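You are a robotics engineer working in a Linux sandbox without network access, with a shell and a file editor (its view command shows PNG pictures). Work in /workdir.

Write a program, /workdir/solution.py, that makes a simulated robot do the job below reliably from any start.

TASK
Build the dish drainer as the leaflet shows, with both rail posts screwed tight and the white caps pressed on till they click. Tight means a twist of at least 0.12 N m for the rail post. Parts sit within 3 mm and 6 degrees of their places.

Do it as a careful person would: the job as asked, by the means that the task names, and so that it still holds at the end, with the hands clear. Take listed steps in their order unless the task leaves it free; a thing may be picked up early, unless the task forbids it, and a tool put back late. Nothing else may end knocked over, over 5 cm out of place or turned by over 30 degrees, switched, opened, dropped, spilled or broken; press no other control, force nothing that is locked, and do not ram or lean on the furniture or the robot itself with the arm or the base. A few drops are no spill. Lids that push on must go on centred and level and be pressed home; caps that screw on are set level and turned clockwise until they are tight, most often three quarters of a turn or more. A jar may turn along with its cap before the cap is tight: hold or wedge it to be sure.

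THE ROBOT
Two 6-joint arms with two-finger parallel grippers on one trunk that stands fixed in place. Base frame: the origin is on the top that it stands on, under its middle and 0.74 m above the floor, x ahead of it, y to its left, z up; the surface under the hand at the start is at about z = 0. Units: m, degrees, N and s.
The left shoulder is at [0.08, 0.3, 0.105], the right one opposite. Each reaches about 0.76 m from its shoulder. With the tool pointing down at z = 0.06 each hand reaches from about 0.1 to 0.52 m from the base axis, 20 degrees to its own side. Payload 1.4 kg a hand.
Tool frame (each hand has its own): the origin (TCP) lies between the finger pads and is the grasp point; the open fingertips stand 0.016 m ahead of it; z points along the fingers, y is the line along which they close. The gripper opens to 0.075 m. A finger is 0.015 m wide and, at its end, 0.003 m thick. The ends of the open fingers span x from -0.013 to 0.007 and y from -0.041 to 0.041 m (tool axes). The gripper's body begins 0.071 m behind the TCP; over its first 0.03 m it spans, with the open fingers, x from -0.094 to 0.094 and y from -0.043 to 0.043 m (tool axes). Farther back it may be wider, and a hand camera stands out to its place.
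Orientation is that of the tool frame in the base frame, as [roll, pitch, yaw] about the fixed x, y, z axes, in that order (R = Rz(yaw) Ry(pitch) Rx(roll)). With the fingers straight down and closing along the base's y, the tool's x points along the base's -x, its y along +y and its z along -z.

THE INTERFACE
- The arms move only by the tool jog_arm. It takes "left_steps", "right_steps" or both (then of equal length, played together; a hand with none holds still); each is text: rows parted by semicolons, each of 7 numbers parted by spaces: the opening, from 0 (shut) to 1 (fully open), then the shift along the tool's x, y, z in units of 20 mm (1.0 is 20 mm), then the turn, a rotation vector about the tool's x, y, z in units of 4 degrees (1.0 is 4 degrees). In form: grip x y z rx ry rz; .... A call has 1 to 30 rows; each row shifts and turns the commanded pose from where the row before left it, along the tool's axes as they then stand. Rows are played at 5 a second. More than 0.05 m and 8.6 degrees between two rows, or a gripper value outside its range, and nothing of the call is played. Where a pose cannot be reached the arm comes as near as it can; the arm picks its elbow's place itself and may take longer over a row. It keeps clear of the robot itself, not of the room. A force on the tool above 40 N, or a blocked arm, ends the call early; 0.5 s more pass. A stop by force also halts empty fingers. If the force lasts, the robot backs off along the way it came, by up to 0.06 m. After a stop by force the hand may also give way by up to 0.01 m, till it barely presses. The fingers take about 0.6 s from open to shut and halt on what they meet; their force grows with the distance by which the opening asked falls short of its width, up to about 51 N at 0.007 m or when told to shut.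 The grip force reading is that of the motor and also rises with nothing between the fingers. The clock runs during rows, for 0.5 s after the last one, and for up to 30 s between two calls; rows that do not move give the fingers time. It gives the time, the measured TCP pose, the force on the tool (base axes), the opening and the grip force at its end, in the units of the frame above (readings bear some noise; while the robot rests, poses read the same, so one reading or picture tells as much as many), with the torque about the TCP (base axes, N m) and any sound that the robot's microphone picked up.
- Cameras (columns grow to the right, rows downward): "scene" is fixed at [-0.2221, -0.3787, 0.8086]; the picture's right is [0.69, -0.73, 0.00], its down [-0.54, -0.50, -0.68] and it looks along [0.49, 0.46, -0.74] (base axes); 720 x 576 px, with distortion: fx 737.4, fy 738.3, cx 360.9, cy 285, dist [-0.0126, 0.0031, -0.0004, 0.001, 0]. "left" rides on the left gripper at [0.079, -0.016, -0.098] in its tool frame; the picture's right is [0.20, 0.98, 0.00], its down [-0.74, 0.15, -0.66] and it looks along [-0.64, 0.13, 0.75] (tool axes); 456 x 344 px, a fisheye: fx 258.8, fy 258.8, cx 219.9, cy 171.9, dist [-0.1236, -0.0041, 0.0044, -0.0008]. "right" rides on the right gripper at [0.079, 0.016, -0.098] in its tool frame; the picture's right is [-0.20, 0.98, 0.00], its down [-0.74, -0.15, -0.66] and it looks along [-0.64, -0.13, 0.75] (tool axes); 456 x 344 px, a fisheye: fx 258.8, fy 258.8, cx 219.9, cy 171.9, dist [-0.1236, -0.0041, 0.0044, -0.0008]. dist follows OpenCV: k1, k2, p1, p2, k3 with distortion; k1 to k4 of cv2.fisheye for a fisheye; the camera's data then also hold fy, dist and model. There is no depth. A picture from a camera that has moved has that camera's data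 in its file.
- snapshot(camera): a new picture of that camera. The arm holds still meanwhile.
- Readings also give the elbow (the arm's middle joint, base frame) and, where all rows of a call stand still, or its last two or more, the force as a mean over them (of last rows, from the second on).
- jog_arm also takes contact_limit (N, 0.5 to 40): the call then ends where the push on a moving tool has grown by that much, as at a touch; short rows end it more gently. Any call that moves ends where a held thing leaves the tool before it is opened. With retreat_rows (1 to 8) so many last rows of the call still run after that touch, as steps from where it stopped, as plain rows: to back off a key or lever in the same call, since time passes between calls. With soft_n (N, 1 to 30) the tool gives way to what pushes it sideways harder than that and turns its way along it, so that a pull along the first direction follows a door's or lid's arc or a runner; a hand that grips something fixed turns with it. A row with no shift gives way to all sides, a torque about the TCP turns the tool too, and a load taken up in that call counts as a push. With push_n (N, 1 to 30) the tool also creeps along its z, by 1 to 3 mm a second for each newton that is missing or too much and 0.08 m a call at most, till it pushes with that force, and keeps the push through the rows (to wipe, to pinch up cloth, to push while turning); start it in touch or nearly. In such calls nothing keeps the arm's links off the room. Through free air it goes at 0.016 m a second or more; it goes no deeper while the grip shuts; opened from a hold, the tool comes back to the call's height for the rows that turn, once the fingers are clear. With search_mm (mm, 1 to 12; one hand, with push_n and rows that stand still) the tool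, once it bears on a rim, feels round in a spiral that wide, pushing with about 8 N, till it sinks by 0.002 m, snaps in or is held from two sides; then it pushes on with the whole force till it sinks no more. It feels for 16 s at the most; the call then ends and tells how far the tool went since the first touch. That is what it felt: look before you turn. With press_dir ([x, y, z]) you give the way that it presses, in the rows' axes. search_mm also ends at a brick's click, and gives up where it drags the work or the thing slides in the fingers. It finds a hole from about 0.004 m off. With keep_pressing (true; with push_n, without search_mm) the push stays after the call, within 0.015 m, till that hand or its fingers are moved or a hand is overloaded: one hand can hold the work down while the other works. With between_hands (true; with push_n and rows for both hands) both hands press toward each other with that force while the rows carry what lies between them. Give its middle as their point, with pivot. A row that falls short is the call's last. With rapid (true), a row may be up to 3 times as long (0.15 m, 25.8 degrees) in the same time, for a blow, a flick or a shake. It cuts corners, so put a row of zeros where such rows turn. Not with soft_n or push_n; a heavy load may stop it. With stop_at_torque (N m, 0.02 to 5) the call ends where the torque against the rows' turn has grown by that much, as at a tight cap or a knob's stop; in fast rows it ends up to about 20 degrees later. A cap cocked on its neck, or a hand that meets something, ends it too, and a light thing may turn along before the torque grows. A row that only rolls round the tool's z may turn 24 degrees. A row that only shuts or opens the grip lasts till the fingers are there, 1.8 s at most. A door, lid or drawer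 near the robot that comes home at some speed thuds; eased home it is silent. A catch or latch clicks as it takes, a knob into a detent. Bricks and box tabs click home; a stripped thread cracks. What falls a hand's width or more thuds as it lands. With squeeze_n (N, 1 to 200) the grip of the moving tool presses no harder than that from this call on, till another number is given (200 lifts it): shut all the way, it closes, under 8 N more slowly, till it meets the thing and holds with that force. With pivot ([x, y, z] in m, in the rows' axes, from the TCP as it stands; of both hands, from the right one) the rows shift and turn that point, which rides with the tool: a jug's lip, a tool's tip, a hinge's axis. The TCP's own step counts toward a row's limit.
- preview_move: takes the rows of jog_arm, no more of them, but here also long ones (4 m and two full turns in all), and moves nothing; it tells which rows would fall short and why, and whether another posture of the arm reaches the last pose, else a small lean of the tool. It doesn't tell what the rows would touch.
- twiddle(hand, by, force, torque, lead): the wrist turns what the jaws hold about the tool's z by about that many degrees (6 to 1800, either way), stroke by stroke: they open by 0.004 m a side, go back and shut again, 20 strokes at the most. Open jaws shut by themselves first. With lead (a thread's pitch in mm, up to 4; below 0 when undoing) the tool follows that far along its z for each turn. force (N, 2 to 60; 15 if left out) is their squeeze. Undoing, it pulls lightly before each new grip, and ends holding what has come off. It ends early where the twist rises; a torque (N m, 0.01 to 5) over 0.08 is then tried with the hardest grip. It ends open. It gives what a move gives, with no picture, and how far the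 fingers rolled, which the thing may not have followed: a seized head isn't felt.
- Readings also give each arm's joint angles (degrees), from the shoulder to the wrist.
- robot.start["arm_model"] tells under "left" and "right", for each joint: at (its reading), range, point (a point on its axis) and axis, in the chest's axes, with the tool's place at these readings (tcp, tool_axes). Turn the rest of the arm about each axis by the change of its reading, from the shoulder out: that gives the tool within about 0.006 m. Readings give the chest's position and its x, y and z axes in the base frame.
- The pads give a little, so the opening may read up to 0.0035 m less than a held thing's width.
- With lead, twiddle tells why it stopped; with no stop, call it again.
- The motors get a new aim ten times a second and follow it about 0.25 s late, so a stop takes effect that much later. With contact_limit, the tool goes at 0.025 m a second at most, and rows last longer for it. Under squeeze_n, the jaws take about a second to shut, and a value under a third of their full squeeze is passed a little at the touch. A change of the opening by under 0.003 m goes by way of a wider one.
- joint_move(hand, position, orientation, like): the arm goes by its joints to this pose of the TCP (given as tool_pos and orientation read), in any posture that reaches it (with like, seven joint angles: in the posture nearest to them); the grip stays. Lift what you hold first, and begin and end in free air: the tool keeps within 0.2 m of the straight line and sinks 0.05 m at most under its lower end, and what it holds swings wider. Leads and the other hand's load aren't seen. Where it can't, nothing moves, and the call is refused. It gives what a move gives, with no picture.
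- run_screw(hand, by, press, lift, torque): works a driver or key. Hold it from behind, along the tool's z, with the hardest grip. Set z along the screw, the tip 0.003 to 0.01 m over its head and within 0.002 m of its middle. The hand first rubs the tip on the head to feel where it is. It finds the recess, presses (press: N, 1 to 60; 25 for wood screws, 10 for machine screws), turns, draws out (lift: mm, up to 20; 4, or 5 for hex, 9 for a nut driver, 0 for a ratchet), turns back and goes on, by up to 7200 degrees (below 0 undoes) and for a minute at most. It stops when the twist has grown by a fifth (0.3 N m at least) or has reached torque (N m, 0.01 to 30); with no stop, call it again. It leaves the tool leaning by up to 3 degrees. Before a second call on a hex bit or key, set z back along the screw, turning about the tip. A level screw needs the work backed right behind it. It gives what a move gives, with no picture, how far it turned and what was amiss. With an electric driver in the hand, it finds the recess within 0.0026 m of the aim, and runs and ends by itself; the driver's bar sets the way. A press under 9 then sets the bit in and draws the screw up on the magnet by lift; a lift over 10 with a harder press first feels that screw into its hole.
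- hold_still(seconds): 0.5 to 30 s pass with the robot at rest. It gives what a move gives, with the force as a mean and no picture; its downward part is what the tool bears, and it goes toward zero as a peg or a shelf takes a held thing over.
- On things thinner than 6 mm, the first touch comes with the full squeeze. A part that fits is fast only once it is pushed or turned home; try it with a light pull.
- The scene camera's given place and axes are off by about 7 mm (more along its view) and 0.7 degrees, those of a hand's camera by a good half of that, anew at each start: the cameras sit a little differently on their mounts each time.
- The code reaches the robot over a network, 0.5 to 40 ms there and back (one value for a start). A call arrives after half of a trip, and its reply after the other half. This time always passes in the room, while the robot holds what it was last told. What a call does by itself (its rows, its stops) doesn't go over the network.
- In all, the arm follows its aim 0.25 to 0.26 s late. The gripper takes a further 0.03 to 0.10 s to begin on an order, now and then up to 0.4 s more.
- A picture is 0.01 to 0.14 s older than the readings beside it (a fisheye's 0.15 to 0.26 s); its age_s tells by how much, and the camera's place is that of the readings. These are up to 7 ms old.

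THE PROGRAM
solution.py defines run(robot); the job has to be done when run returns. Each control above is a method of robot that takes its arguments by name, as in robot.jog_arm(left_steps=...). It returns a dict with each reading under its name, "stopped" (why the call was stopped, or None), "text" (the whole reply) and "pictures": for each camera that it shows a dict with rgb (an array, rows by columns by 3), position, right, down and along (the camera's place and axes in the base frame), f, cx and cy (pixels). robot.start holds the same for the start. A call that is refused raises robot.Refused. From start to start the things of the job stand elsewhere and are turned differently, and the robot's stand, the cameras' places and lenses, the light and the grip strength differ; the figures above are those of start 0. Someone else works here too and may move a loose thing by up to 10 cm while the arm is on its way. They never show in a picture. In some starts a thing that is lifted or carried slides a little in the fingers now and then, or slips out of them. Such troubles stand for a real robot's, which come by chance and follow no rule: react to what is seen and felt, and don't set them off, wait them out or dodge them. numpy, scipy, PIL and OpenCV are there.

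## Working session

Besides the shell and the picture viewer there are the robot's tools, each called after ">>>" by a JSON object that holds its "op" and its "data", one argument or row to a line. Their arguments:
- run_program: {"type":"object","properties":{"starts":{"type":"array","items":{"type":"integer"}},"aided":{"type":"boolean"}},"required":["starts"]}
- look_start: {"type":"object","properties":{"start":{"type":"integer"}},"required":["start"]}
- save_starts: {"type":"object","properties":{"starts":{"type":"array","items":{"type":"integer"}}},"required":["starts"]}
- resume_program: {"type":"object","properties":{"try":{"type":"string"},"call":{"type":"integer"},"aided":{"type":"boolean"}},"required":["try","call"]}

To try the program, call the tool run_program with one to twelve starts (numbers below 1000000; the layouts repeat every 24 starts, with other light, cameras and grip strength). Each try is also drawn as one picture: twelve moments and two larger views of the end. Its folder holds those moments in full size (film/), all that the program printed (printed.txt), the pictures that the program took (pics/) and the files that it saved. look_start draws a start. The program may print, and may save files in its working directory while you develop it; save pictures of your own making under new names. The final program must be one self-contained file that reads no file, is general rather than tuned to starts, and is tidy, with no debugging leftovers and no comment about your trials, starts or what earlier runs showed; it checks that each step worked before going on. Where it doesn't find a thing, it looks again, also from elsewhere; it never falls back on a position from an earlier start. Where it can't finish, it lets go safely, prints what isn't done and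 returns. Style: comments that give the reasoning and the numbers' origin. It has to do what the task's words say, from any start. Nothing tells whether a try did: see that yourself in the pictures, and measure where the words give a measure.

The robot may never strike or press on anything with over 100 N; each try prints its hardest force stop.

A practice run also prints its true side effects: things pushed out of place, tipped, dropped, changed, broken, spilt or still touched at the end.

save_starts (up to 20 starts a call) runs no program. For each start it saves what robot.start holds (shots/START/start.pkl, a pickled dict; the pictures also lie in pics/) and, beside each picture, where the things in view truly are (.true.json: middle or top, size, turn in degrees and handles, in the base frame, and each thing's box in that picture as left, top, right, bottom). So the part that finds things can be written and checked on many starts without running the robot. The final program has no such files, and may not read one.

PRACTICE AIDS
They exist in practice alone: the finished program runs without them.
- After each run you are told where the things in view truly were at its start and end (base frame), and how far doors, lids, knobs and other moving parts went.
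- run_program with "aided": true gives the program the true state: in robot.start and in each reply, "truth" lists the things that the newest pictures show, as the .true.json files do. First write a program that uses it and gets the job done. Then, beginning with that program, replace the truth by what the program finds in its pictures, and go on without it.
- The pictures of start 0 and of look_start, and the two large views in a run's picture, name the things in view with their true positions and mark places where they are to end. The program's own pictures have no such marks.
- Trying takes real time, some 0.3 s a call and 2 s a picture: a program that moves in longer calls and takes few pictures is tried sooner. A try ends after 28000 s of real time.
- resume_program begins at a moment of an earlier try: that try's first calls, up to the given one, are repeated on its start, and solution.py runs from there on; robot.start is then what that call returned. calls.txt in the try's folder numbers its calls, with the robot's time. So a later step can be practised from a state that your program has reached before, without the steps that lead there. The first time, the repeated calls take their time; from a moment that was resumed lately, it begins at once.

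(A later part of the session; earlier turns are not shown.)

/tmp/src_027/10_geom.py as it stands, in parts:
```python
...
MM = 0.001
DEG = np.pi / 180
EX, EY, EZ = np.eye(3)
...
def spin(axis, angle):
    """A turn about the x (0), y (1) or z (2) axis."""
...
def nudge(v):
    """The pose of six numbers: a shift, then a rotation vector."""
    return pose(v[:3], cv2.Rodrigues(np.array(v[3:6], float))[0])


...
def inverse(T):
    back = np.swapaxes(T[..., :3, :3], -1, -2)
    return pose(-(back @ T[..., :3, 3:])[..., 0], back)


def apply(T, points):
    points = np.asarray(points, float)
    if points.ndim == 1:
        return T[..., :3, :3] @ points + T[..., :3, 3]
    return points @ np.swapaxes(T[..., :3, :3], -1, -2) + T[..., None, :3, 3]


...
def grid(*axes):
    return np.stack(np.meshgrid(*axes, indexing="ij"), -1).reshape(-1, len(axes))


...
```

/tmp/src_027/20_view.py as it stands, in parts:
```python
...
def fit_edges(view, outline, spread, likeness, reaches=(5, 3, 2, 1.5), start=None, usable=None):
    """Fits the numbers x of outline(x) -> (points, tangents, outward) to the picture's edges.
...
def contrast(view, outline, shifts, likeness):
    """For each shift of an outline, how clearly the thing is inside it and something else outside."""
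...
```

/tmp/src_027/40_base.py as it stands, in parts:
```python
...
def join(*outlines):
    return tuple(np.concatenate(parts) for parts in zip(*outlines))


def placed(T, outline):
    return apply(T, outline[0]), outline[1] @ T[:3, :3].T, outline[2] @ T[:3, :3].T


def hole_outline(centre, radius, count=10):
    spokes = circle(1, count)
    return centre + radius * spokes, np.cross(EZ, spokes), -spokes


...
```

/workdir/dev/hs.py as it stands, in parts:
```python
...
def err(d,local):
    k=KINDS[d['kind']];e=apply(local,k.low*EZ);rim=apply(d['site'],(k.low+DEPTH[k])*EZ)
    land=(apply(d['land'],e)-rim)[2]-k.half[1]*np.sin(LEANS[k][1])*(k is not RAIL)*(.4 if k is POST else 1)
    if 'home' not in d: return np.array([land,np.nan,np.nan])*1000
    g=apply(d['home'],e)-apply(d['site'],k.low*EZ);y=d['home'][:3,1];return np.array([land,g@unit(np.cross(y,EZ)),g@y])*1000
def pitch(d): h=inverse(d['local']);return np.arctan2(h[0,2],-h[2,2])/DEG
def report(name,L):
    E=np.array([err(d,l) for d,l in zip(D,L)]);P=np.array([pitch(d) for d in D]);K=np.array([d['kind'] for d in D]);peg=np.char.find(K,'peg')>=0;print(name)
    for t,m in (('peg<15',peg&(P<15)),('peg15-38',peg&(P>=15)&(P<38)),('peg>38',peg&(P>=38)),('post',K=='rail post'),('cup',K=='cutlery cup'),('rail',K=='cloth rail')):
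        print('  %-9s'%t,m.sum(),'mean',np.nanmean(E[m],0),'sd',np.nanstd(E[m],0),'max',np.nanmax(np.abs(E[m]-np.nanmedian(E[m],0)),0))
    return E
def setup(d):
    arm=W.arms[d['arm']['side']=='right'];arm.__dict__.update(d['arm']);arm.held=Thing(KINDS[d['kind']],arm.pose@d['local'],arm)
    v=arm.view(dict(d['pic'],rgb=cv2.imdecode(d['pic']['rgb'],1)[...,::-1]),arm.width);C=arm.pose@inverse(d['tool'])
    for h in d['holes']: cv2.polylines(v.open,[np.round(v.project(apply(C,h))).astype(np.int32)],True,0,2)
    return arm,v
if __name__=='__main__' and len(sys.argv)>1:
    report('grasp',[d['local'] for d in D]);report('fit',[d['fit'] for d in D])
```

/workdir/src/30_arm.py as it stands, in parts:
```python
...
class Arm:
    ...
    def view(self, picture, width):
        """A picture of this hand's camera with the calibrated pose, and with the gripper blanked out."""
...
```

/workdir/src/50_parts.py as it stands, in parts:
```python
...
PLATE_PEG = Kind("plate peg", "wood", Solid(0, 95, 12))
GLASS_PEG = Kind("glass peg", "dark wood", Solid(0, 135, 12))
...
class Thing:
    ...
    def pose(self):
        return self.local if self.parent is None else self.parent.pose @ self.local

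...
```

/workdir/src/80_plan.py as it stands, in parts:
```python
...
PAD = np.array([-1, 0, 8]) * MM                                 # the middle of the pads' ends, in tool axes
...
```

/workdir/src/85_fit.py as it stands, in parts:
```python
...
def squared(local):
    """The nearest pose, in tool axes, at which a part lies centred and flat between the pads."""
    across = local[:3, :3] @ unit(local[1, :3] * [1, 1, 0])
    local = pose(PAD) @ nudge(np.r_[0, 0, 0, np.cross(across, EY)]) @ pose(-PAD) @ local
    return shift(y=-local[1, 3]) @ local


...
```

```bash
cd /workdir && cat src/30_arm.py src/60_world.py
```

```text
# ---------------------------------------------------------------- the arms
# Joints here: azimuth, shoulder, elbow, wrist pitch, side tilt (0 when straight), roll.

DOWN = pose(turn=np.diag([-1.0, 1.0, -1.0]))
MAX_OPENING = 75 * MM
LINK_RADIUS, LINK_BALLS = 45 * MM, 9
PARKED = np.array([0, -25, 45, 70, 0, 0]) * DEG     # the hand high over its own side of the table
# Each joint is a spring toward its aim (N m per radian). Friction holds it back by a fixed angle and by a share of its
# load, as if a force acted at the hand's middle; a little of the hand's weight is not carried; damping holds a joint
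# back by a share of what it covers in a row. All of this comes from comparing aims with readings.
STIFFNESS = np.array([80, 80, 80, 10, 10, 10.0])
FRICTION = np.array([0.32, 0.0, 0.05, 0.45, 0.62, 0.55]) * DEG
LOAD_FRICTION, SAG = np.array([0, 4.1, 4.1, 1.0, 1.0, 0]), 0.45      # N
HAND_MIDDLE = np.array([-0.04, 0, -0.11])
LAG = np.array([0.3, 0.3, 0.3, 0.75, 0.75, 0.75])
TURN_BACK = np.array([0.35, 0.9, 0.9, 0.8, 0.8, 0.8])      # the share of its friction at which a joint turns back
# One finger's edges in mm (tool x, distance from its pad's face, tool z), fitted to hand camera pictures:
# down the sloping far side, round the tip, and up the outside of the straight near side.
FINGER = np.array([(-56.4, 2.6, -43.8), (-17.2, -0.1, -0.9), (-4.2, -0.2, 13.8), (5.2, 0.0, 14.2),
                   (7.0, 2.1, 14.7), (7.1, 7.1, -13.5), (7.1, 21.6, -48.5), (4.1, 25.8, -52.2)]) * MM
FINGER_SAMPLES = (8, 5, 2, 1, 6, 8, 3)
# What makes the true hand differ from the one that is read, with the likely size of each: joint zeros,
# sag of four joints under gravity, link lengths, the foot's place and lean, the hand's place and lean.
ERROR_SPREAD = np.r_[np.array([1, 1.5, 1.5, 2.5, 2.5, 2.5]) * DEG, [1.0 * DEG] * 4, [2 * MM] * 3,
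                     [6 * MM] * 3, [0.7 * DEG] * 2, [1 * MM] * 3, [0.25 * DEG] * 2]


def tool_pose(position, azimuth, pitch):
    """The hand pointing down, then pitched so that its fingers point toward the azimuth; the jaws stay level."""
    return pose(position) @ spin(2, azimuth) @ spin(1, -np.asarray(pitch)) @ DOWN


def finger_outline(opening):
    points, tangents, outward = [], [], []
    for side in (1, -1):
        corners = (FINGER + [0, opening / 2, 0]) * [1, side, 1]
        middle = np.array([-4 * MM, side * (opening / 2 + 4 * MM), -15 * MM])
        for a, b, count in zip(corners, corners[1:], FINGER_SAMPLES):
            points.append(np.linspace(a, b, count + 2)[1:-1])
            tangents.append(np.tile(unit(b - a), (count, 1)))
            outward.append(unit(points[-1] - middle))
    return np.concatenate(points), np.concatenate(tangents), np.concatenate(outward)


def finger_balls():
    """Balls (x, distance from the pad's face, z, radius) that cover one finger, a wedge that thickens upward."""
    levels = [(13, -6, 2.5), (6, -11, 2.5), (-2, -18, 2.7), (-10, -25, 3.3), (-19, -33, 4.7), (-30, -44, 7),
              (-43, -56, 10), (-58, -94, 13)]
    return np.array([(x, r, z, r) for z, far, r in levels
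                     for x in np.linspace(far + r, 7 - r, int((7 - far - 2 * r) / max(1.8 * r, 8.5)) + 2)]) * MM


FINGER_BALLS = finger_balls()
# The rest of the hand in mm, measured in pictures of it: body, motor, cable box and the camera's stalk.
HAND_BALLS = np.array([(x, y, -74, 17) for x in (-79, -55, -32, -8) for y in (-28, 0, 28)]
                      + [(-44, 0, z, 34) for z in (-110, -145, -180)] + [(-84, 0, -98, 18)]
                      + [(x, 0, -120, 12) for x in (0, 20, 40, 60)]) * MM


def row(step, opening):
    numbers = np.r_[min(opening / MAX_OPENING, 1), step[:3, 3] / 0.02, turn_of(step) / (4 * DEG)]
    return " ".join(f"{number:.5f}" for number in numbers)


class Setback(Exception):
    """A step did not work out; the caller may look again and retry."""


class Arm:
    """One arm: its geometry, its calibration, and the calls that move it."""

    def __init__(self, robot, side):
        self.robot, self.side = robot, side
        model = robot.start["arm_model"][side]
        points = np.array(model["point"]) + robot.start["chest position"]
        at, ranges = np.array(model["at"]) * DEG, np.array(model["range"]) * DEG
        self.foot = np.r_[points[0, :2], 0.0]
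        self.shoulder = shift(norm((points[1] - points[0])[:2]), 0, points[1, 2])
        upper, fore = points[3] - points[1], points[4] - points[3]
        tilt_axis = np.array(model["axis"][5])
        wrist = points[5] + tilt_axis * (tilt_axis @ (points[4] - points[5]))
        self.lengths = np.array([norm(upper), norm(fore), norm(wrist - points[4])])
        self.elbow_bend = np.arccos(unit(fore)[2]) - at[1] - at[3]
        self.reach = pose(np.array(model["tool_axes"]) @ (model["tcp"] - wrist + robot.start["chest position"]))
        self.limits = np.array([np.sort(ranges[0] * model["axis"][0][2]), ranges[1], ranges[3], ranges[4],
                                ranges[5] - np.pi / 2, ranges[6]])
        # Rows are poses, so keep off the straight elbow and the sideways wrist, where poses leave joints open.
        self.limits[2, 0], self.limits[4] = 12 * DEG - self.elbow_bend, (-70 * DEG, 70 * DEG)
        self.error = np.zeros(len(ERROR_SPREAD))
        self.held, self.strain, self.clicked = None, np.zeros(6), False
        self.note(robot.start)
        self.mount = inverse(self.read) @ View(robot.start["pictures"][side]).pose
        self.aim, self.opening = self.q.copy(), MAX_OPENING

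    def frames(self, q, longer=np.zeros(3)):
        """Poses of the shoulder, elbow, wrist pitch joint, wrist centre and tool."""
        q, (upper, fore, hand) = np.moveaxis(np.asarray(q), -1, 0), self.lengths + longer
        shoulder = pose(self.foot) @ spin(2, q[0]) @ self.shoulder @ spin(1, q[1])
        elbow = shoulder @ shift(z=upper) @ spin(1, q[2] + self.elbow_bend)
        knuckle = elbow @ shift(z=fore) @ spin(1, q[3] - self.elbow_bend - np.pi)
        wrist = knuckle @ shift(z=-hand)
        return shoulder, elbow, knuckle, wrist, wrist @ spin(0, q[4]) @ spin(2, q[5]) @ DOWN @ self.reach

    def solve(self, T):
        """The joints at which the tool reads T; not-a-number where that is out of reach."""
        W = T @ inverse(self.reach) @ DOWN
        centre = W[..., :3, 3] - self.foot
        azimuth = np.arctan2(centre[..., 1], centre[..., 0])
        R = spin(2, -azimuth) @ W
        lean = np.arctan2(R[..., 0, 2], R[..., 2, 2])
        tilt, roll = -np.arcsin(np.clip(R[..., 1, 2], -1, 1)), np.arctan2(R[..., 1, 0], R[..., 1, 1])
        upper, fore, hand = self.lengths
        out = norm(centre[..., :2]) + hand * np.sin(lean) - self.shoulder[0, 3]
        up = centre[..., 2] + hand * np.cos(lean) - self.shoulder[2, 3]
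        cosine = (out ** 2 + up ** 2 - upper ** 2 - fore ** 2) / (2 * upper * fore)
        bend = np.arccos(np.where(np.abs(cosine) < 1, cosine, np.nan))
        shoulder = np.arctan2(out, up) - np.arctan2(fore * np.sin(bend), upper + fore * np.cos(bend))
        elbow = bend - self.elbow_bend
        return np.stack([azimuth, shoulder, elbow, wrap(lean + np.pi - shoulder - elbow), tilt, roll], -1)

    def true_pose(self, q, error=None):
        """Where the tool really is when the joints read q."""
        e = self.error if error is None else error
        shoulder, elbow, knuckle, wrist, tool = self.frames(q)
        weight = apply(tool, HAND_MIDDLE)
        sag = np.zeros(np.shape(q))
        for joint, frame, axis, span in ((1, shoulder, 1, 0.3), (2, elbow, 1, 0.3), (3, knuckle, 1, 0.1),
                                         (4, wrist, 0, 0.06)):
            lever = np.cross(weight - frame[..., :3, 3], -EZ)
            sag[..., joint] = e[5 + joint] * (lever * frame[..., :3, axis]).sum(-1) / span
        stand = pose(self.foot) @ nudge(np.r_[e[13:18], 0]) @ pose(-self.foot)
        return stand @ self.frames(q + e[:6] + sag, e[10:13])[-1] @ nudge(np.r_[e[18:23], 0])

    def joints_for(self, T):
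        """The joint readings that put the tool really at T."""
        wanted = T
        for _ in range(4):
            q = self.solve(wanted)
            wanted = wanted @ inverse(self.true_pose(q)) @ T
        return self.solve(wanted)

    def room(self, q):
        """The angle left to the nearest joint limit; very negative out of reach."""
        return np.nan_to_num(np.minimum(q - self.limits[:, 0], self.limits[:, 1] - q).min(-1), nan=-9.0)

    def balls(self, q, opening):
        """Centres and radii of balls that cover the arm; those of the links come first."""
        shoulder, elbow, knuckle, wrist, _ = self.frames(q + self.error[:6])
        fingers = FINGER_BALLS + [0, opening / 2, 0, 0]
        camera = np.r_[apply(self.mount, -0.017 * EZ), 0.024]
        hand = np.r_[[camera], HAND_BALLS, fingers, fingers * [1, -1, 1, 1]]
        links = [apply(shoulder, np.outer([0.2], EZ)), apply(elbow, np.outer(np.linspace(0, self.lengths[1], 6), EZ)),
                 apply(wrist, np.outer([0.04, 0.075], EX))]
        return (np.concatenate(links + [apply(self.true_pose(q), hand[:, :3])], -2),
                np.r_[[LINK_RADIUS] * 7, 0.036, 0.036, hand[:, 3]])

    def rates(self, q, point):
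        """How a point that rides with the tool shifts with each joint."""
        places = apply(self.frames(q + 1e-5 * np.eye(7, 6, -1))[-1], point)
        return (places[1:] - places[0]).T / 1e-5

    def give(self, point):
        """How far a point of the tool gives way for each newton on it, as a matrix in base axes."""
        rates = self.rates(self.q, point)
        return rates @ (rates / STIFFNESS).T

    @property
    def pose(self):
        return self.true_pose(self.q)

    def note(self, reply):
        turn = Rotation.from_euler("xyz", reply[self.side + "_orientation"], degrees=True).as_matrix()
        self.read = pose(reply[self.side + "_tool_pos"], turn)
        self.q = self.solve(self.read)
        self.width = reply[self.side + "_gripper_width"]
        self.twist = reply[self.side + "_wrist_torque"][2]
        self.posture = reply[self.side + "_joint angles"]
        self.clicked |= "snap" in (reply.get("heard") or "")
        self.force, self.reply = np.array(reply[self.side + "_ft_force"]), reply  # trace
        return reply

    def grips(self, kind):
        """Whether the shut jaws stand as far apart as such a thing is wide; the pads give by about 1.5 mm."""
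        return abs(self.width + 1.5 * MM - kind.width) < 3 * MM

    def rows(self, path, opening=None):
        """The jog rows that lead the aim through these joint angles, one row for each unless it is too long."""
        if opening is not None:
            self.opening = opening
        rows = []
        for q in path:
            step = inverse(self.frames(self.aim)[-1]) @ self.frames(q)[-1]
            count = int(max(norm(step[:3, 3]) / 0.04, norm(turn_of(step)) / (8 * DEG))) + 1
            T = self.frames(np.linspace(self.aim, q, count + 1))[-1]
            rows += [row(step, self.opening) for step in inverse(T[:-1]) @ T[1:]]
            self.aim = np.array(q)
        return rows

    def allows(self, q, opening):
        """Asks the robot whether it would go to these joint angles, which it may refuse near its own body."""
        step = inverse(self.frames(self.aim)[-1]) @ self.frames(q)[-1]
        return "no clear posture" not in self.robot.preview_move(**{self.side + "_steps": row(step, opening)})["text"]

    def jog(self, rows, **options):
        for first in range(0, len(rows), 30):
            reply = self.note(self.robot.jog_arm(**{self.side + "_steps": ";".join(rows[first:first + 30])}, **options))
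            if reply["stopped"] or "out of reach" in reply["text"]:
                self.aim, self.strain = self.q.copy(), np.zeros(6)
                self.anchor()
                raise Setback(f"the {self.side} arm was held up ({reply['stopped'] or 'out of reach'})")

    def loads(self, q):
        """By what angles friction holds each joint back there, and by what angles weight bends it."""
        lever = self.rates(q, HAND_MIDDLE)[2] / STIFFNESS
        sag = SAG * lever
        if self.held:
            sag += self.held.kind.weight * self.rates(q, apply(self.held.local, self.held.kind.middle))[2] / STIFFNESS
        return FRICTION + LOAD_FRICTION * np.abs(lever), sag

    def within_limits(self, path, point):
        """Where a path passes the wrist's limits a little, the hand stays askew, with a point of the tool in place."""
        if self.room(path).min() < -8 * DEG:
            raise Setback(f"the {self.side} hand cannot reach there")
        kept = np.clip(path, *(self.limits + [DEG, -DEG]).T)
        for k in np.flatnonzero((kept != path).any(1)):
            rates = self.rates(kept[k], point)
            kept[k, :3] += np.linalg.pinv(rates[:, :3], 0.1) @ rates @ (path[k] - kept[k])
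        return kept

    def move(self, path, opening=None, still=0, forces=np.zeros(3), point=np.zeros(3), **options):
        """Leads the joints through a path, a row for each entry, while a point of the tool pushes with these forces.

        The aims run ahead of the path by the joints' friction and lag, and by what their springs need for the force.
        """
        path, last, aims = self.within_limits(path, point), self.q, []
        way = np.clip((self.aim - self.strain - self.q) / (self.loads(self.q)[0] + 1e-6), -1, 1)
        for q, following, force in zip(path, np.r_[path[1:], path[-1:]], np.broadcast_to(forces, (len(path), 3))):
            (friction, sag), moves = self.loads(q), np.abs(q - last) > 0.1 * DEG
            way, last = np.where(moves, np.sign(q - last), way), np.where(moves, q, last)
            self.strain = sag + force @ self.rates(q, point) / STIFFNESS
            aims.append(np.clip(q + way * friction + LAG * (following - q) + self.strain, *self.limits.T))
        self.jog(self.rows(aims + aims[-1:] * still, opening), **options)

    def settle(self, path, point):
        """Follows a path through free air, then corrects by the readings till a point of the tool is where it should be.

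        A joint that has to turn back gets less than its full friction added, so that it stops short rather than beyond.
        """
        self.move(path, still=1, point=point)
        q, friction = self.within_limits(path, point)[-1], self.loads(path[-1])[0]
        for count in range(3):
            miss = q - self.q
            trace('      settle', count, self.rates(q, point) @ miss * 1000, miss / DEG)
            if norm(self.rates(q, point) @ miss * [1, 1, 0.3]) < 0.8 * MM:
                break
            pull = np.maximum(np.sign(miss) * (self.aim - self.strain - self.q), TURN_BACK * friction)
            aim = np.where(np.abs(miss) > 0.08 * DEG, q + self.strain + np.sign(miss) * pull, self.aim)
            self.jog(self.rows([np.clip(aim, *self.limits.T)] * 2))

    def grip(self, opening, **options):
        """Sets the jaws. The springs are slackened first, or the hand would jump as it lets go."""
        self.strain = SAG * self.rates(self.q, HAND_MIDDLE)[2] / STIFFNESS
        self.jog(self.rows([self.q + self.strain]) + self.rows([self.aim] * 2, opening), **options)

    def anchor(self):
        """Sets the aim to where the arm is. Rows are relative, so the aim drifts by millimetres over many calls."""
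        angles = Rotation.from_matrix(self.read[:3, :3]).as_euler("xyz", degrees=True)
        with suppress(self.robot.Refused):
            reply = self.robot.joint_move(hand=self.side, position=self.read[:3, 3].tolist(),
                                          orientation=angles.tolist(), like=self.posture)
            self.aim, self.strain = self.q.copy(), np.zeros(6)
            self.note(reply)

    def view(self, picture, width):
        """A picture of this hand's camera with the calibrated pose, and with the gripper blanked out."""
        view = View(picture)
        view.arm, view.q, view.pose = self, self.q, self.mount
        for side in (1, -1):
            rim = (np.r_[FINGER, [(0.007, 0.028, -0.075), (-0.08, 0, -0.075)]] + [0, width / 2, 0]) * [1, side, 1]
            pad = np.array([(0.007, 0, 0.014), (0.007, 0, -0.075)]) + [0, side * width / 2, 0]
            for corners in (rim, np.r_[pad, rim[[8, 7, 6, 5, 4]]], np.r_[pad, rim[[9, 0, 1, 2]]]):
                edge = np.linspace(corners, np.roll(corners, -1, 0), 6, axis=1).reshape(-1, 3)
                polygon = [np.round(view.project(edge)).astype(np.int32)]
                cv2.polylines(cv2.fillPoly(view.open, polygon, 0), polygon, True, 0, 5)
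        body = view.project(np.linspace((0.007, -0.075, -0.059), (0.007, 0.075, -0.059), 20))
        cv2.fillPoly(view.open, [np.r_[body, body[[-1, 0]] + [0, 400]].astype(np.int32)], 0)
        view.pose = self.pose @ self.mount
        return view

    def look(self):
        reply = self.robot.snapshot(camera=self.side)
        self.clicked |= "snap" in (reply.get("heard") or "")
        return self.view(reply["pictures"][self.side], self.width)

    def find_mount(self, picture):
        """Finds how the camera really sits on the hand, from where the fingers show in its picture."""
        view = View(picture)
        view.pose = inverse(self.read) @ view.pose
        dark = -np.log(view.smooth.max(2) + 10)
        points, tangents, outward = finger_outline(self.width)

        def moved(x):
            return pose(view.eye) @ nudge(x) @ pose(-view.eye)

        shifts = grid(*[np.arange(-12, 12.1, 1.2) * MM] * 3)
        start = shifts[contrast(view, (points, tangents, outward), shifts, dark).argmax()]
        x, _, hits = fit_edges(view, lambda x: (apply(moved(x), points), tangents, outward),
                               [4 * MM] * 3 + [0.25 * DEG] * 3, dark, (3, 2, 1.5), np.r_[start, 0, 0, 0])
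        if hits.mean() > 0.7:
            self.mount = inverse(moved(x)) @ view.pose
        return hits.mean() > 0.7


# ---------------------------------------------------------------- the room, and ways through it

# Friction and lag leave a travelling hand up to about a centimetre off its path.
CLEARANCE = 18 * MM
FAR = 40 * MM
# About how far the hand's outer parts go when a joint turns by a radian.
JOINT_SWEEP = np.array([0.35, 0.35, 0.3, 0.22, 0.18, 0.1])


def sweep(a, b):
    return norm((a - b) * JOINT_SWEEP)


def wall(y):
    return obstacle(shift(y=y + 0.5), 0, 2000, 3000, 1000)


class World:
    """All that is known to be in the room, and how to move the arms among it."""

    def __init__(self, robot):
        self.arms = [Arm(robot, side) for side in ("left", "right")]
        self.random = np.random.default_rng(0)
        self.table = obstacle(pose(), -100, 0, 3000, 3000)
        # The robot's own fixed parts: a mast that leans back between the arms, and each arm's foot and plate.
        mast = shift(z=0.1) @ spin(1, -27 * DEG)
        self.things = [self.table, obstacle(pose(), 0, 120, 110), obstacle(mast, 0, 700, 96)]
        for arm in self.arms:
            self.things += [obstacle(pose(arm.foot), 0, 130, 100), obstacle(pose(arm.foot), 0, 6, 74, 204)]
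        # By its own readings, the robot also refuses to enter at least these spaces (mapped with preview_move).
        self.barred = self.things[1:3] + [obstacle(pose(arm.foot), *sizes) for arm in self.arms
                                          for sizes in ((0, 66, 78, 218), (50, 135, 122))]
        # Space that the arms keep out of until they have looked: all that is lower than the tallest part,
        # the far side where the leaflet stands, and all to the left of where the left arm starts.
        self.unseen = [obstacle(pose(), 0, 165, 3000, 3000), wall(0.39),
                       obstacle(shift(x=0.39) @ spin(1, LEAFLET_LEAN) @ shift(x=0.2), 0, 300, 400, 3000)]

    def of(self, *kinds):
        return [thing for thing in self.things if thing.kind in kinds]

    def add(self, thing):
        self.things.append(thing)
        return thing

    @contextmanager
    def without(self, *things):
        """Takes things out of the room for a while, so that they hide nothing."""
        everything, self.things = self.things, [thing for thing in self.things if thing not in things]
        yield
        self.things = everything

    def other(self, arm):
        return self.arms[1 - self.arms.index(arm)]

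    def distances(self, points, things, within):
        """The distance from each point to the nearest of these things, or about `within` if that is less."""
        flat = points.reshape(-1, 3)
        x, y, z = np.ascontiguousarray(flat.T)
        least, most, nearest = flat.min(0), flat.max(0), np.full(len(flat), within)
        for thing in things:
            T = thing.pose
            for solid in thing.kind.solids:
                middle, half = apply(T, solid.middle), np.abs(T[:3, :3]) @ solid.half + within
                if (middle - half < most).all() and (middle + half > least).all():
                    near = np.flatnonzero((np.abs(z - middle[2]) < half[2]) & (np.abs(y - middle[1]) < half[1]))
                    near = near[np.abs(x[near] - middle[0]) < half[0]]
                    nearest[near] = np.minimum(nearest[near], solid.distance((flat[near] - T[:3, 3]) @ T[:3, :3]))
        return nearest.reshape(points.shape[:-1])

    def around(self, arm, ignore=()):
        """What an arm must keep off. One arm works at a time, and the other is parked meanwhile."""
        things = [thing for thing in self.things if thing is not arm.held and thing not in ignore]
        return things + self.unseen + limbs(self.other(arm))

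    def gaps(self, arm, q, opening, ignore=()):
        """The free space round each of the arm's balls, for each row of joint angles."""
        centres, radii = arm.balls(q, opening)
        gaps = self.distances(centres, self.around(arm, ignore), LINK_RADIUS + FAR)
        shoulder, *_, tool = arm.frames(q)
        hand = apply(tool @ inverse(arm.true_pose(q)), centres[:, LINK_BALLS:])
        upper = apply(inverse(shoulder), hand)
        upper[..., 2] -= np.clip(upper[..., 2], 0, arm.lengths[0])
        upper = norm(upper) - LINK_RADIUS
        upper[:, 1:1 + len(HAND_BALLS)] -= 12 * MM
        gaps[:, LINK_BALLS:] = np.min([gaps[:, LINK_BALLS:], upper, self.distances(hand, self.barred, LINK_RADIUS + FAR)], 0)
        return np.minimum(gaps - radii, FAR)

    def clearance(self, arm, q):
        """The least free space round the arm and what it holds."""
        gaps = self.gaps(arm, q, max(arm.width, arm.opening)).min(1)
        if arm.held:
            skin = apply(arm.true_pose(q) @ arm.held.local, arm.held.kind.skin())
            gaps = np.minimum(gaps, self.distances(skin, self.around(arm), FAR).min(1))
        return gaps

    def depths(self, eye, rays, things, swell=0.0):
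        """How far each ray runs till it meets one of these things."""
        depths = np.full(rays.shape[:-1], np.inf)
        for thing in things:
            T = thing.pose
            for solid in thing.kind.solids:
                depths = np.minimum(depths, solid.entry((eye - T[:3, 3]) @ T[:3, :3], rays @ T[:3, :3], swell))
        return depths

    def shaft(self, arm, q):
        """The way straight up from these joints to where there is room, and the clearance along it."""
        rises = np.arange(0, 0.15, 0.005)
        path = arm.joints_for(shift(z=rises[1:]) @ arm.true_pose(q))
        path = np.r_[[q], path[np.cumprod(arm.room(path) > 2 * DEG) > 0]]
        gaps = np.maximum(self.clearance(arm, path), 0)
        free = np.cumprod(gaps > np.minimum(np.maximum.accumulate(gaps), 5 * MM) - 2 * MM)
        count = 1 + np.where(free, np.minimum(gaps, CLEARANCE) - 0.02 * rises[:len(gaps)], -1).argmax()
        return path[:count], gaps[:count]

    def crawl(self, arm, q, count):
        """A way out of a tight place: of many small steps, always the one that leads to most room and toward parking."""
        path, step = [q], np.zeros(6)
        while len(path) < count and sweep(path[-1], PARKED) > 0.02:
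            steps = unit(2 * step + self.random.normal(size=(80, 6)))
            q = np.clip(path[-1] + 8 * MM * steps / JOINT_SWEEP, *(arm.limits + [2 * DEG, -2 * DEG]).T)
            best = (self.clearance(arm, q) - 0.2 * sweep(q, PARKED)).argmax()
            path, step = path + [q[best]], steps[best]
        return np.array(path), self.clearance(arm, np.array(path))

    def connect(self, arm, ends, count, wanted):
        """A way between two stances that keeps the wanted clearance, and the clearance along it; or None.

        The shortest way over so many random stopovers, most of them higher up, is checked leg by leg;
        a blocked leg is struck out and the search repeated.
        """
        tight = self.clearance(arm, ends)

        def surplus(q, wanted):
            # The ends may be in tight places; from there the demand grows gradually.
            gaps = self.clearance(arm, q)
            return gaps, gaps - np.minimum((tight - 2 * MM + 0.15 * sweep(q[:, None], ends)).min(1), wanted)

        share, size = np.clip(self.random.uniform(-0.4, 1.4, (count, 1)), 0, 1), self.random.uniform(0.15, 1.2, (count, 1))
        stray = size * DEG * self.random.normal([0, -22, 0, 0, 0, 0], [6, 9, 14, 14, 10, 10], (count, 6))
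        nodes = np.clip(ends[0] + share * (ends[1] - ends[0]) + stray, *(arm.limits + [4 * DEG, -4 * DEG]).T)
        nodes = np.r_[ends, nodes[surplus(nodes, wanted + 5 * MM)[1] > 0] if count else nodes]
        lengths, legs = sweep(nodes[:, None], nodes) + 0.04, {}
        for _ in range(1 + count):
            before, chain = dijkstra(lengths, indices=1, return_predecessors=True)[1], [0]
            while before[chain[-1]] >= 0:
                chain.append(before[chain[-1]])
            if len(chain) == 1:
                break
            for i, j in zip(chain, chain[1:]):
                if (i, j) not in legs:
                    q = np.linspace(nodes[i], nodes[j], int(sweep(nodes[i], nodes[j]) / 0.012) + 3)
                    gaps, spare = surplus(q, wanted)
                    if spare.min() < 0:
                        lengths[i, j] = lengths[j, i] = 0
                        break
                    legs[i, j] = q, gaps
            else:
                return join(*[legs[leg] for leg in zip(chain, chain[1:])])
        return None

    def route(self, arm, goal):
        """A free way to the goal, and the clearance along it: a plain one, or one that crawls out of both ends."""
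        if np.isnan(goal).any() or self.clearance(arm, goal[None]) < 0:
            raise Setback(f"there is no room for the {arm.side} hand")
        for count in (0, 60):
            way = self.connect(arm, np.array([arm.q, goal]), count, CLEARANCE)
            if way:
                return way
        for count, wanted in ((8, CLEARANCE), (20, CLEARANCE), (45, CLEARANCE / 2), (100, CLEARANCE / 3)):
            out, back = self.crawl(arm, arm.q, count), self.crawl(arm, goal, count)
            way = self.connect(arm, np.array([out[0][-1], back[0][-1]]), 60, wanted)
            if way and all(gaps.min() > min(gaps[0] - 2 * MM, wanted) for _, gaps in (out, back)):
                return join(out, way, (back[0][::-1], back[1][::-1]))
        raise Setback(f"there is no free way for the {arm.side} hand")

    @staticmethod
    def paced(arm, q, gaps):
        """Cuts a way into rows that stay under jog_arm's limits, and are shorter where there is little room."""
        T = arm.frames(q)[-1]
        steps = inverse(T[:-1]) @ T[1:]
        rows = np.max([norm(steps[:, :3, 3]) / 0.036, norm(turn_of(steps)) / (7 * DEG),
                       np.abs(np.diff(q, axis=0)).max(1) / (9 * DEG)], 0)
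        clock = np.r_[0, np.cumsum(rows / np.clip(0.12 + 1.3 * gaps[1:] / FAR, 0.12, 1))]
        # Half and quarter rows at the ends keep the hand from swinging past its goal.
        times = np.cumsum(np.r_[0.5, np.ones(int(clock[-1])), 0.5, 0.25, 0.1])
        times *= clock[-1] / times[-1]
        return np.stack([np.interp(times, clock, angles) for angles in q.T], -1)

    def rise(self, arm):
        path, gaps = self.shaft(arm, arm.q)
        if len(path) > 1:
            arm.move(self.paced(arm, path, gaps))

    def park(self, arm):
        if sweep(arm.q, PARKED) > 0.02:
            self.rise(arm)
            arm.move(self.paced(arm, *self.route(arm, PARKED)))

    def go(self, arm, goal, opening=None):
        """Brings an arm up, across, and down to rest at the goal; the other one first withdraws."""
        self.rise(arm)
        self.park(self.other(arm))
        arm.anchor()
        arm.opening = arm.opening if arm.held else opening
        path, gaps = self.shaft(arm, goal)
        arm.move(self.paced(arm, *join(self.route(arm, path[-1]), (path[::-1], gaps[::-1]))), still=2)
```

```bash
cd /workdir && cat dev/off.py | head -70; cat dev/bel.py; cat dev/k2.py; cat dev/t.sh dev/sb.sh
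```

```text
import glob,json,pickle,sys,os,time
sys.path.insert(0,'/workdir')
for _f in sorted(glob.glob('/workdir/src/*.py')): exec(compile(open(_f).read(),_f,'exec'))
from mont import mont
np.set_printoptions(precision=2,suppress=True,linewidth=200)
STARTS=[i for i in range(24) if i not in(18,21)]
def pic(f):
    d=json.load(open(f[:-4]+'.json'));d['rgb']=cv2.imread(f)[...,::-1].copy();return d
def rundir(run): return glob.glob('/workdir/runs/%03d_*'%run)[0] if isinstance(run,int) else '/workdir/runs/'+run
def rpic(run,n): return pic(glob.glob(rundir(run)+'/pics/%03d_*.png'%n)[0])
def spic(s,c): return pic(f'/workdir/shots/{s}/pics/000_{c}.png')
def show(v,sets=(),sc=2,box=None,gamma=1,text=None):
    im=(255*(np.clip(v.rgb[...,::-1],0,255)/255)**gamma).astype(np.uint8);o=np.zeros(2)
    if box is not None:
        x0,y0,x1,y1=[int(b) for b in box];im=cv2.copyMakeBorder(im,300,300,300,300,0)[y0+300:y1+300,x0+300:x1+300];o=np.array([x0,y0])
    im=cv2.resize(im,None,fx=sc,fy=sc,interpolation=cv2.INTER_CUBIC)
    for pts,col in zip(sets,[(0,255,0),(0,0,255),(255,255,0),(255,0,255),(0,255,255),(255,0,0)]*9):
        for p in np.reshape(pts,(-1,2)):
            if np.all(np.abs(p)<3000): cv2.circle(im,tuple(int(round(c*16)) for c in((p-o+.5)*sc-.5)),16,col,-1,cv2.LINE_AA,4)
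    if v.fisheye: im=im[::-1,::-1].copy()
    if text: cv2.putText(im,str(text),(3,14),0,0.5,(0,255,255),1)
    return im
exec(open('/workdir/dev/logwrap.py').read())
def Replay(run,upto=10**9): return Logged(None,load_log(rundir(run))[:upto+1])
def v8():
    V=pickle.load(open('/workdir/dev/v8.pkl','rb'));out={}
    for k,vs in V.items():
        for i,d in enumerate(vs):
            P=d['pose'];v=View(dict(rgb=d['rgb'],f=d['f'][0],fy=d['f'][1],cx=d['c'][0],cy=d['c'][1],model='fisheye',dist=d['dist'],right=P[:3,0],down=P[:3,1],along=P[:3,2],position=P[:3,3]));v.open=d['open'];out[k+str(i)]=v
    return out
def ortho(v,T,u,w,res=0.25,step=10,gamma=0.8):
    """picture of plane T (x right,y up) over ranges u,w in mm"""
    us=np.arange(u[0],u[1],res);ws=np.arange(w[1],w[0],-res)
    P=np.stack(np.broadcast_arrays(us[None],ws[:,None],0.),-1)*MM
    px=v.project(apply(T,P.reshape(-1,3))).reshape(len(ws),len(us),2).astype(np.float32)
    im=cv2.remap(v.rgb,px[...,0],px[...,1],cv2.INTER_CUBIC)[...,::-1];im=(255*(np.clip(im,0,255)/255)**gamma).astype(np.uint8).copy()
    if step:
        for a in range(int(np.ceil(u[0]/step))*step,int(u[1]),step):
            x=int(round((a-u[0])/res))
            if (a//step)%2==0: cv2.putText(im,str(a),(x-8,10),0,0.35,(0,255,255),1)
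            for b in range(int(np.ceil(w[0]/step))*step,int(w[1]),step):
                y=int(round((w[1]-b)/res));cv2.circle(im,(x,y),1,(255,255,0),-1)
                if (b//step)%2==0: cv2.putText(im,str(b),(0,y+4),0,0.35,(0,255,255),1)
    return im
def replay_views(run,*files,quiet=True):
    import io,contextlib
    for f in files: exec(compile(open('/workdir/dev/'+f).read(),f,'exec'),globals())
    ALL=[];_l=Arm.look
    def lk(s,*a,**k): v=_l(s,*a,**k);v.call=len(s.robot.log)-1;ALL.append(v);return v
    Arm.look=lk
    with contextlib.redirect_stdout(io.StringIO() if quiet else sys.stdout):
        try: main(Replay(run))
        except (End,AssertionError): pass
    Arm.look=_l
    return ALL
def side(v,p,u,w,res,step=10):
    d=p-v.eye;az=np.arctan2(d[1],d[0])
    return ortho(v,flat_pose(p[0],p[1],az-np.pi/2,p[2])@spin(0,np.pi/2),u,w,res,step)
def truth(s):
    out={}
    for f in glob.glob(f'/workdir/shots/{s}/pics/*.true.json'):
        for t in json.load(open(f))['things']: out[(t['name'],tuple(t.get('centre',())))]=t
    return list(out.values())
def snaps(run,sel=None,sc=1,cols=4,gamma=1):
    ims=[]
    for i,(n,kw,r) in enumerate(load_log(rundir(run))):
        if n=='snapshot' and (sel is None or i in sel):
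            ims.append(show(View(list(unpack(r)['pictures'].values())[0]),sc=sc,text=f"{i} {kw['camera']}",gamma=gamma))
    mont(ims,cols)
STD={'taken','stopped','text','clock','chest position','chest axes','pictures','real','truth','arm_model'}
# exec after off.py: job at the believed state after a call
_C={}
def beliefs(run):
    if run not in _C: _C.clear();log=load_log(rundir(run));_C[run]=log,pickle.load(open(f'/tmp/rep/{run}.pkl','rb')),Job(Logged(None,log[:1]))
    return _C[run]
def at(run,i):
    log,B,job=beliefs(run);b=B[i];w=job.world
    for a,x,g in zip(w.arms,b['arms'],b['grey']): a.__dict__.update(x);a.held=None;a.anchored=True;job.eyes.grey[a]=g
    def K(k):
        if isinstance(k,str): return globals()[k]
        ss=[Solid(0,1,1) for _ in k];[s.__dict__.update(x) for s,x in zip(ss,k)];return Kind('obstacle',None,*ss)
    w.things=[Thing(K(t[0]),t[1]) for t in b['things']];w.table=w.things[0];w.unseen=[wall(b['unseen'][0])] if len(b['unseen'])==1 else World(job.robot).unseen
    for th,t in zip(w.things,b['things']):
        th.fitted=t[2];p=t[3]
        if isinstance(p,str): p=w.arms[p=='right'];p.held=th
        elif p is not None: p=w.things[p]
        th.put(t[1],p)
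    job.survey.base=w.of(BASE)[0];job.eyes.calibration=c=Calibration(w.arms,job.survey.base.pose);job.planner.shunned=[]
    k=max(j for j in B if j<=i and B[j]['cal']);c.state,c.doubt=[x.copy() for x in B[k]['cal']];job.site=b['site']
    return job
def view_at(run,i,state=None):
    job=at(run,i if state is None else state);log=beliefs(run)[0];n,kw,r=log[i];arm=job.world.arms[kw['camera']=='right']
    arm.q,arm.width=[beliefs(run)[1][i]['arms'][arm.side=='right'][k] for k in('q','width')]
    v=arm.view(unpack(r)['pictures'][arm.side],arm.width);v.limbs=limbs(job.world.other(arm))+limbs(arm,arm.q)[:2];v.call=i;return job,v
def overlay(run,i,sc=3,box=None,gamma=.8):
    job,v=view_at(run,i);w=job.world;base=job.survey.base
    sets=[np.concatenate([v.project(apply(base.pose,hole_outline(h,INSERT_RADIUS if k>12 else HOLE_RADIUS,16)[0])) for k,h in enumerate(HOLES)]+[v.project(apply(base.pose,top_outline(BOARD,.01)[0]))])]
    o=[v.project(t.kind.outline(t.pose,v.eye)[0]) for t in w.things if t.kind in GRIPS or t.kind in SLOTS]
    return show(v,sets+[np.concatenate(o)],sc,box,gamma,text=f'{run[4:]} {i}')
def true_of(run,i,name,near):
    ts=[t for t in beliefs(run)[0][i][2].get('truth',[]) if name in t['name']]
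    return min(ts,key=lambda t:norm(np.array(t['centre'])-near)) if ts else None


# whole job, but go on after failures
TRIES = 8
def main(robot):
    job = G['j'] = resumed(robot.r, *FROM) if FROM else Job(robot)
    if not FROM: job.persist(job.survey.first_look)
    goals, bad = sites(job.survey.base), 0
    for count, goal in enumerate(goals):
        if any(p.fitted and goal.has(p) for p in job.world.of(goal.kind)): continue
        checkpoint(job)
        if count and (goal.kind is not goals[count - 1].kind or goal.kind in (POST, CAP)): job.persist(job.survey.review)
        if not job.persist(job.advance, goal):
            trace('GAVE UP', goal.kind.name); job.persist(job.withdraw); bad += 1
            if bad > 1: break
    job.persist(job.withdraw); trace('END missing', bad, max(a.reply['clock'] for a in job.world.arms))
#!/bin/sh
# t.sh RUN A B [exclude regex]
awk -v a=$2 -v b=$3 '{ if (match($0,/^\[[0-9]+\]/)) n=substr($0,2,RLENGTH-2)+0; if (n>=a && n<=b) print }' /workdir/runs/$1/out.txt | grep -vE "SETBACK|${4:-XXXX}" | tr -s ' ' | cut -c1-150 | awk '!s[$0]++'
#!/bin/sh
# setbacks per run
for d in /workdir/runs/$1; do echo "== $(basename $d)"; awk '{ if (match($0,/^\[[0-9]+\]/)) n=substr($0,2,RLENGTH-2)+0; if ($0 ~ /^Setback|slipped|GAVE UP|No .* is to be|Error|END miss/) { sub(/^\[[0-9]+\] /,""); sub(/^Setback: (the )?/,""); $0=substr($0,1,70); if ($0==p) printf ",%d", n; else printf "\n %s %d", $0, n; p=$0 } } END {print ""}' $d/out.txt | grep -v '^$' | head -${2:-14}; done
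```

```bash
cd /workdir && cat > /tmp/h1.py <<'EOF'
exec(open('/workdir/dev/hs.py').read().split("if __name__")[0])
def trace(*a): pass
def held_outline(kind,T,eye):
    o=kind.outline(T,eye)
    if kind in (PLATE_PEG,GLASS_PEG):
        e=apply(inverse(T),eye)
        if e[2]>kind.high:
            c=hole_outline(kind.high*EZ,kind.half[0],16)
            o=join(o,placed(T,[p[c[2]@e<0] for p in c]))
    return o
def see(arm,view,spread,rar,ol=held_outline):
    part, kind, tool = arm.held, arm.held.kind, arm.pose
    expected, trials = tool @ squared(part.local), []
    along = expected[:3, 2 if kind.round else 0]
    frame = pose(apply(tool, PAD), np.c_[along, np.cross(tool[:3, 1], along), tool[:3, 1]])
    def moved(x): return frame @ nudge(x) @ inverse(frame)
    slides = grid(np.linspace(-1, 1, 41) * min(kind.half.max() / 2, 25 * MM), np.arange(-8, 9, 2) * MM, [0])
    for turn in np.arange(-36, 37, 1.5) * DEG:
        shifts = apply(spin(2, turn), slides)
        rarity = np.log1p((slides / spread[:3]) ** 2).sum(1) + np.log1p((turn / spread[5]) ** 2)
        outline = ol(kind,moved([0, 0, 0, 0, 0, turn]) @ expected, view.eye)
        scores = contrast(view, outline, shifts @ frame[:3, :3].T, None) - rar * rarity
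        trials.append((scores.max(), np.r_[shifts[scores.argmax()], 0, 0, turn]))
    start = max(trials, key=lambda trial: trial[0])[1]
    outline = placed(inverse(moved(start)), ol(kind,moved(start) @ expected, view.eye))
    x, _, hits = fit_edges(view, lambda x: placed(moved(x), outline), np.hypot(spread, start), None, (2, 1.5), start)
    ok=hits.sum() > 0.4 * len(hits) + 2
    return inverse(tool)@(moved(x) @ expected if ok else expected),x*ok,start
if __name__=='__main__':
    report('grasp',[squared(d['local']) for d in D])
    for name,sp,rar in (('A',[1.2,1.2,.2,.1,.2,1.0],1.2),):
        sp=np.array(sp)*np.r_[[MM]*3,[DEG]*3]
        R=[see(*setup(d),sp,rar) for d in D]
        report(name,[r[0] for r in R])
        for d,r in zip(D,R):
            if np.abs(r[1][:2]).max()>.0025 or abs(r[1][5])>3*DEG: print(d['run'] if 'run' in d else '',d.get('call'),d['kind'],'%.0f'%pitch(d),r[1][[0,1,2]]*1000,'%.1f'%(r[1][5]/DEG),err(d,r[0]),err(d,squared(d['local'])))
EOF
time python3 /tmp/h1.py
```

```text
grasp
  peg<15    28 mean [ 0.01 -0.33 -0.04] sd [3.29 1.58 0.63] max [11.33  5.6   1.46]
  peg15-38  103 mean [-2.52 -0.81 -0.09] sd [1.3  2.12 0.87] max [ 6.1  15.17  2.98]
  peg>38    102 mean [-2.18 -1.66 -0.28] sd [1.39 2.07 0.9 ] max [6.49 6.75 1.84]
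  post      48 mean [-3.15 -4.59 -2.11] sd [0.94 3.18 1.84] max [2.19 8.32 3.84]
  cup       18 mean [-6.16 -0.51  0.54] sd [1.65 1.76 1.22] max [4.23 4.4  3.09]
  rail      18 mean [-0.01 -0.02 -0.35] sd [1.33 2.42 1.32] max [3.23 6.53 3.06]
A
  peg<15    28 mean [0.23 1.   0.04] sd [3.29 1.61 0.61] max [11.4   5.15  1.4 ]
  peg15-38  103 mean [-1.38  0.67 -0.04] sd [1.22 1.83 0.95] max [ 5.22 14.61  3.24]
  peg>38    102 mean [-1.14 -1.22 -0.18] sd [1.39 1.89 0.92] max [4.63 4.67 2.06]
  post      48 mean [-1.64 -3.78 -1.95] sd [1.   2.76 1.95] max [2.11 8.06 4.03]
  cup       18 mean [-4.29 -0.26  0.49] sd [1.09 1.45 1.2 ] max [3.04 3.01 2.75]
  rail      18 mean [ 0.38 -0.11 -0.33] sd [0.88 1.52 1.39] max [2.21 3.45 3.35]
 None plate peg 50 [ 2.72  0.85 -0.1 ] -0.4 [-5.7  -2.89 -2.21] [-8.6  -4.03 -2.05]
 None plate peg 26 [-4.09 -0.35  0.07] -0.1 [-3.23  2.24  2.21] [0.82 2.49 2.11]
 None plate peg 42 [0.33 2.61 0.02] -0.3 [-1.09 -1.55 -0.4 ] [-1.97 -4.44 -0.44]
 None plate peg 34 [1.28 2.51 0.09] -0.4 [-0.58  0.81  0.1 ] [-2.31 -2.17 -0.04]
 None cutlery cup 11 [5.06 0.25 0.05] -0.9 [-4.99 -3.06 -1.36] [-10.07  -4.76  -1.39]
 None plate peg 42 [2.62 0.13 0.03] -0.2 [ 0.63 -0.95 -0.99] [-2.   -1.34 -1.03]
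 None plate peg 34 [2.56 0.67 0.16] -1.7 [-0.9  nan  nan] [-3.8  nan  nan]
 None plate peg 10 [2.83 0.47 0.05] -0.3 [ 1.69 -0.04  0.32] [-0.91 -0.82  0.23]
 None plate peg 50 [-3.02 -0.34  0.02] 0.2 [-0.09 -1.71  0.53] [ 2.97 -1.23  0.51]
 None plate peg 34 [0.9  3.41 0.02] -0.2 [-1.27  0.17 -0.3 ] [-2.71 -3.52 -0.31]
 None plate peg 2 [-0.1   2.85  0.01] -0.4 [-1.51  2.93  1.27] [-0.72 -0.28  1.26]
 None cloth rail -22 [ 0.64 -1.74  0.23] -3.6 [ 1.45  2.   -0.48] [ 2.92  0.62 -0.71]
 None plate peg 42 [2.63 0.35 0.04] -0.2 [ 0.   -0.17  0.35] [-2.68 -0.7   0.29]
 None plate peg 50 [ 2.8   0.34 -0.01] -0.2 [0.08  nan  nan] [-2.77   nan   nan]
 None rail post 26 [ 2.55 -1.04 -0.06] -1.5 [-2.3  -1.95 -1.12] [-5.09 -3.45 -1.5 ]
 None rail post 18 [ 2.53 -0.84  0.15] -0.4 [-0.69 -4.09 -2.82] [-3.14 -3.93 -2.64]
 None cutlery cup 26 [ 2.86 -0.23 -0.05] 0.0 [-4.13  0.49 -0.62] [-6.94  0.79 -0.55]
 None plate peg 50 [2.72 0.22 0.01] -0.1 [-0.02 -3.16 -0.26] [-2.75 -3.52 -0.29]
 None plate peg 50 [2.69 0.05 0.06] -0.1 [ 0.54 -3.95  0.58] [-2.11 -4.04  0.49]
 None plate peg 42 [2.73 0.32 0.02] -0.2 [0.91  nan  nan] [-1.86   nan   nan]
 None cutlery cup 10 [ 2.91 -0.49  0.12] -0.4 [-3.09  0.08  2.55] [-5.95 -0.15  2.33]
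 None rail post 50 [ 0.74  2.63 -0.02] -0.7 [-1.71 -5.3  -0.65] [-3.12 -8.89 -0.77]
 None rail post 26 [2.97 0.06 0.27] 0.4 [ 0.27 -0.53 -1.81] [-2.47  0.13 -2.93]
 None rail post 58 [ 3.12 -0.17 -0.09] -0.2 [ 0.44 -3.87 -1.21] [-2.61 -3.92 -1.08]
 None cloth rail 34 [6.35 2.34 0.16] 1.0 [-0.74 -0.31  1.44] [ 1.43 -6.48  1.27]
 None plate peg 42 [0.08 2.83 0.07] -0.3 [-1.54  0.71 -1.43] [-2.23 -2.37 -1.55]
 None plate peg 26 [0.8  2.97 0.07] -0.6 [-1.42  0.85 -0.52] [-2.86 -2.66 -0.64]
 None plate peg 50 [0.75 3.27 0.14] -0.1 [-2.03   nan   nan] [-3.48   nan   nan]
 None rail post 34 [ 2.87 -1.3   0.37] 0.3 [-2.11  0.66  1.  ] [-4.46  2.53 -0.19]
 None plate peg 42 [ 2.99  0.76 -0.05] -0.4 [ 0.04 -1.79 -1.23] [-3.1  -2.98 -1.14]
 None plate peg 51 [1.1  4.2  0.29] 0.0 [-1.29 -1.3   1.04] [-3.28 -5.48  0.61]
 None plate peg 34 [1.18 3.   0.18] -0.6 [-0.61   nan   nan] [-2.47   nan   nan]
 None rail post 26 [ 2.85 -1.07  0.12] -0.3 [-1.01 -0.02 -1.85] [-3.89  0.47 -1.77]
 None cutlery cup 26 [ 2.62 -0.23  0.08] 0.0 [-5.22  2.95  1.03] [-7.79  3.3   0.89]
 None plate peg 42 [ 2.77 -0.36  0.15] -0.0 [-0.22 -0.11  0.56] [-2.87  0.22  0.35]
real	2m16.119s
user	2m15.226s
sys	0m1.036s
```

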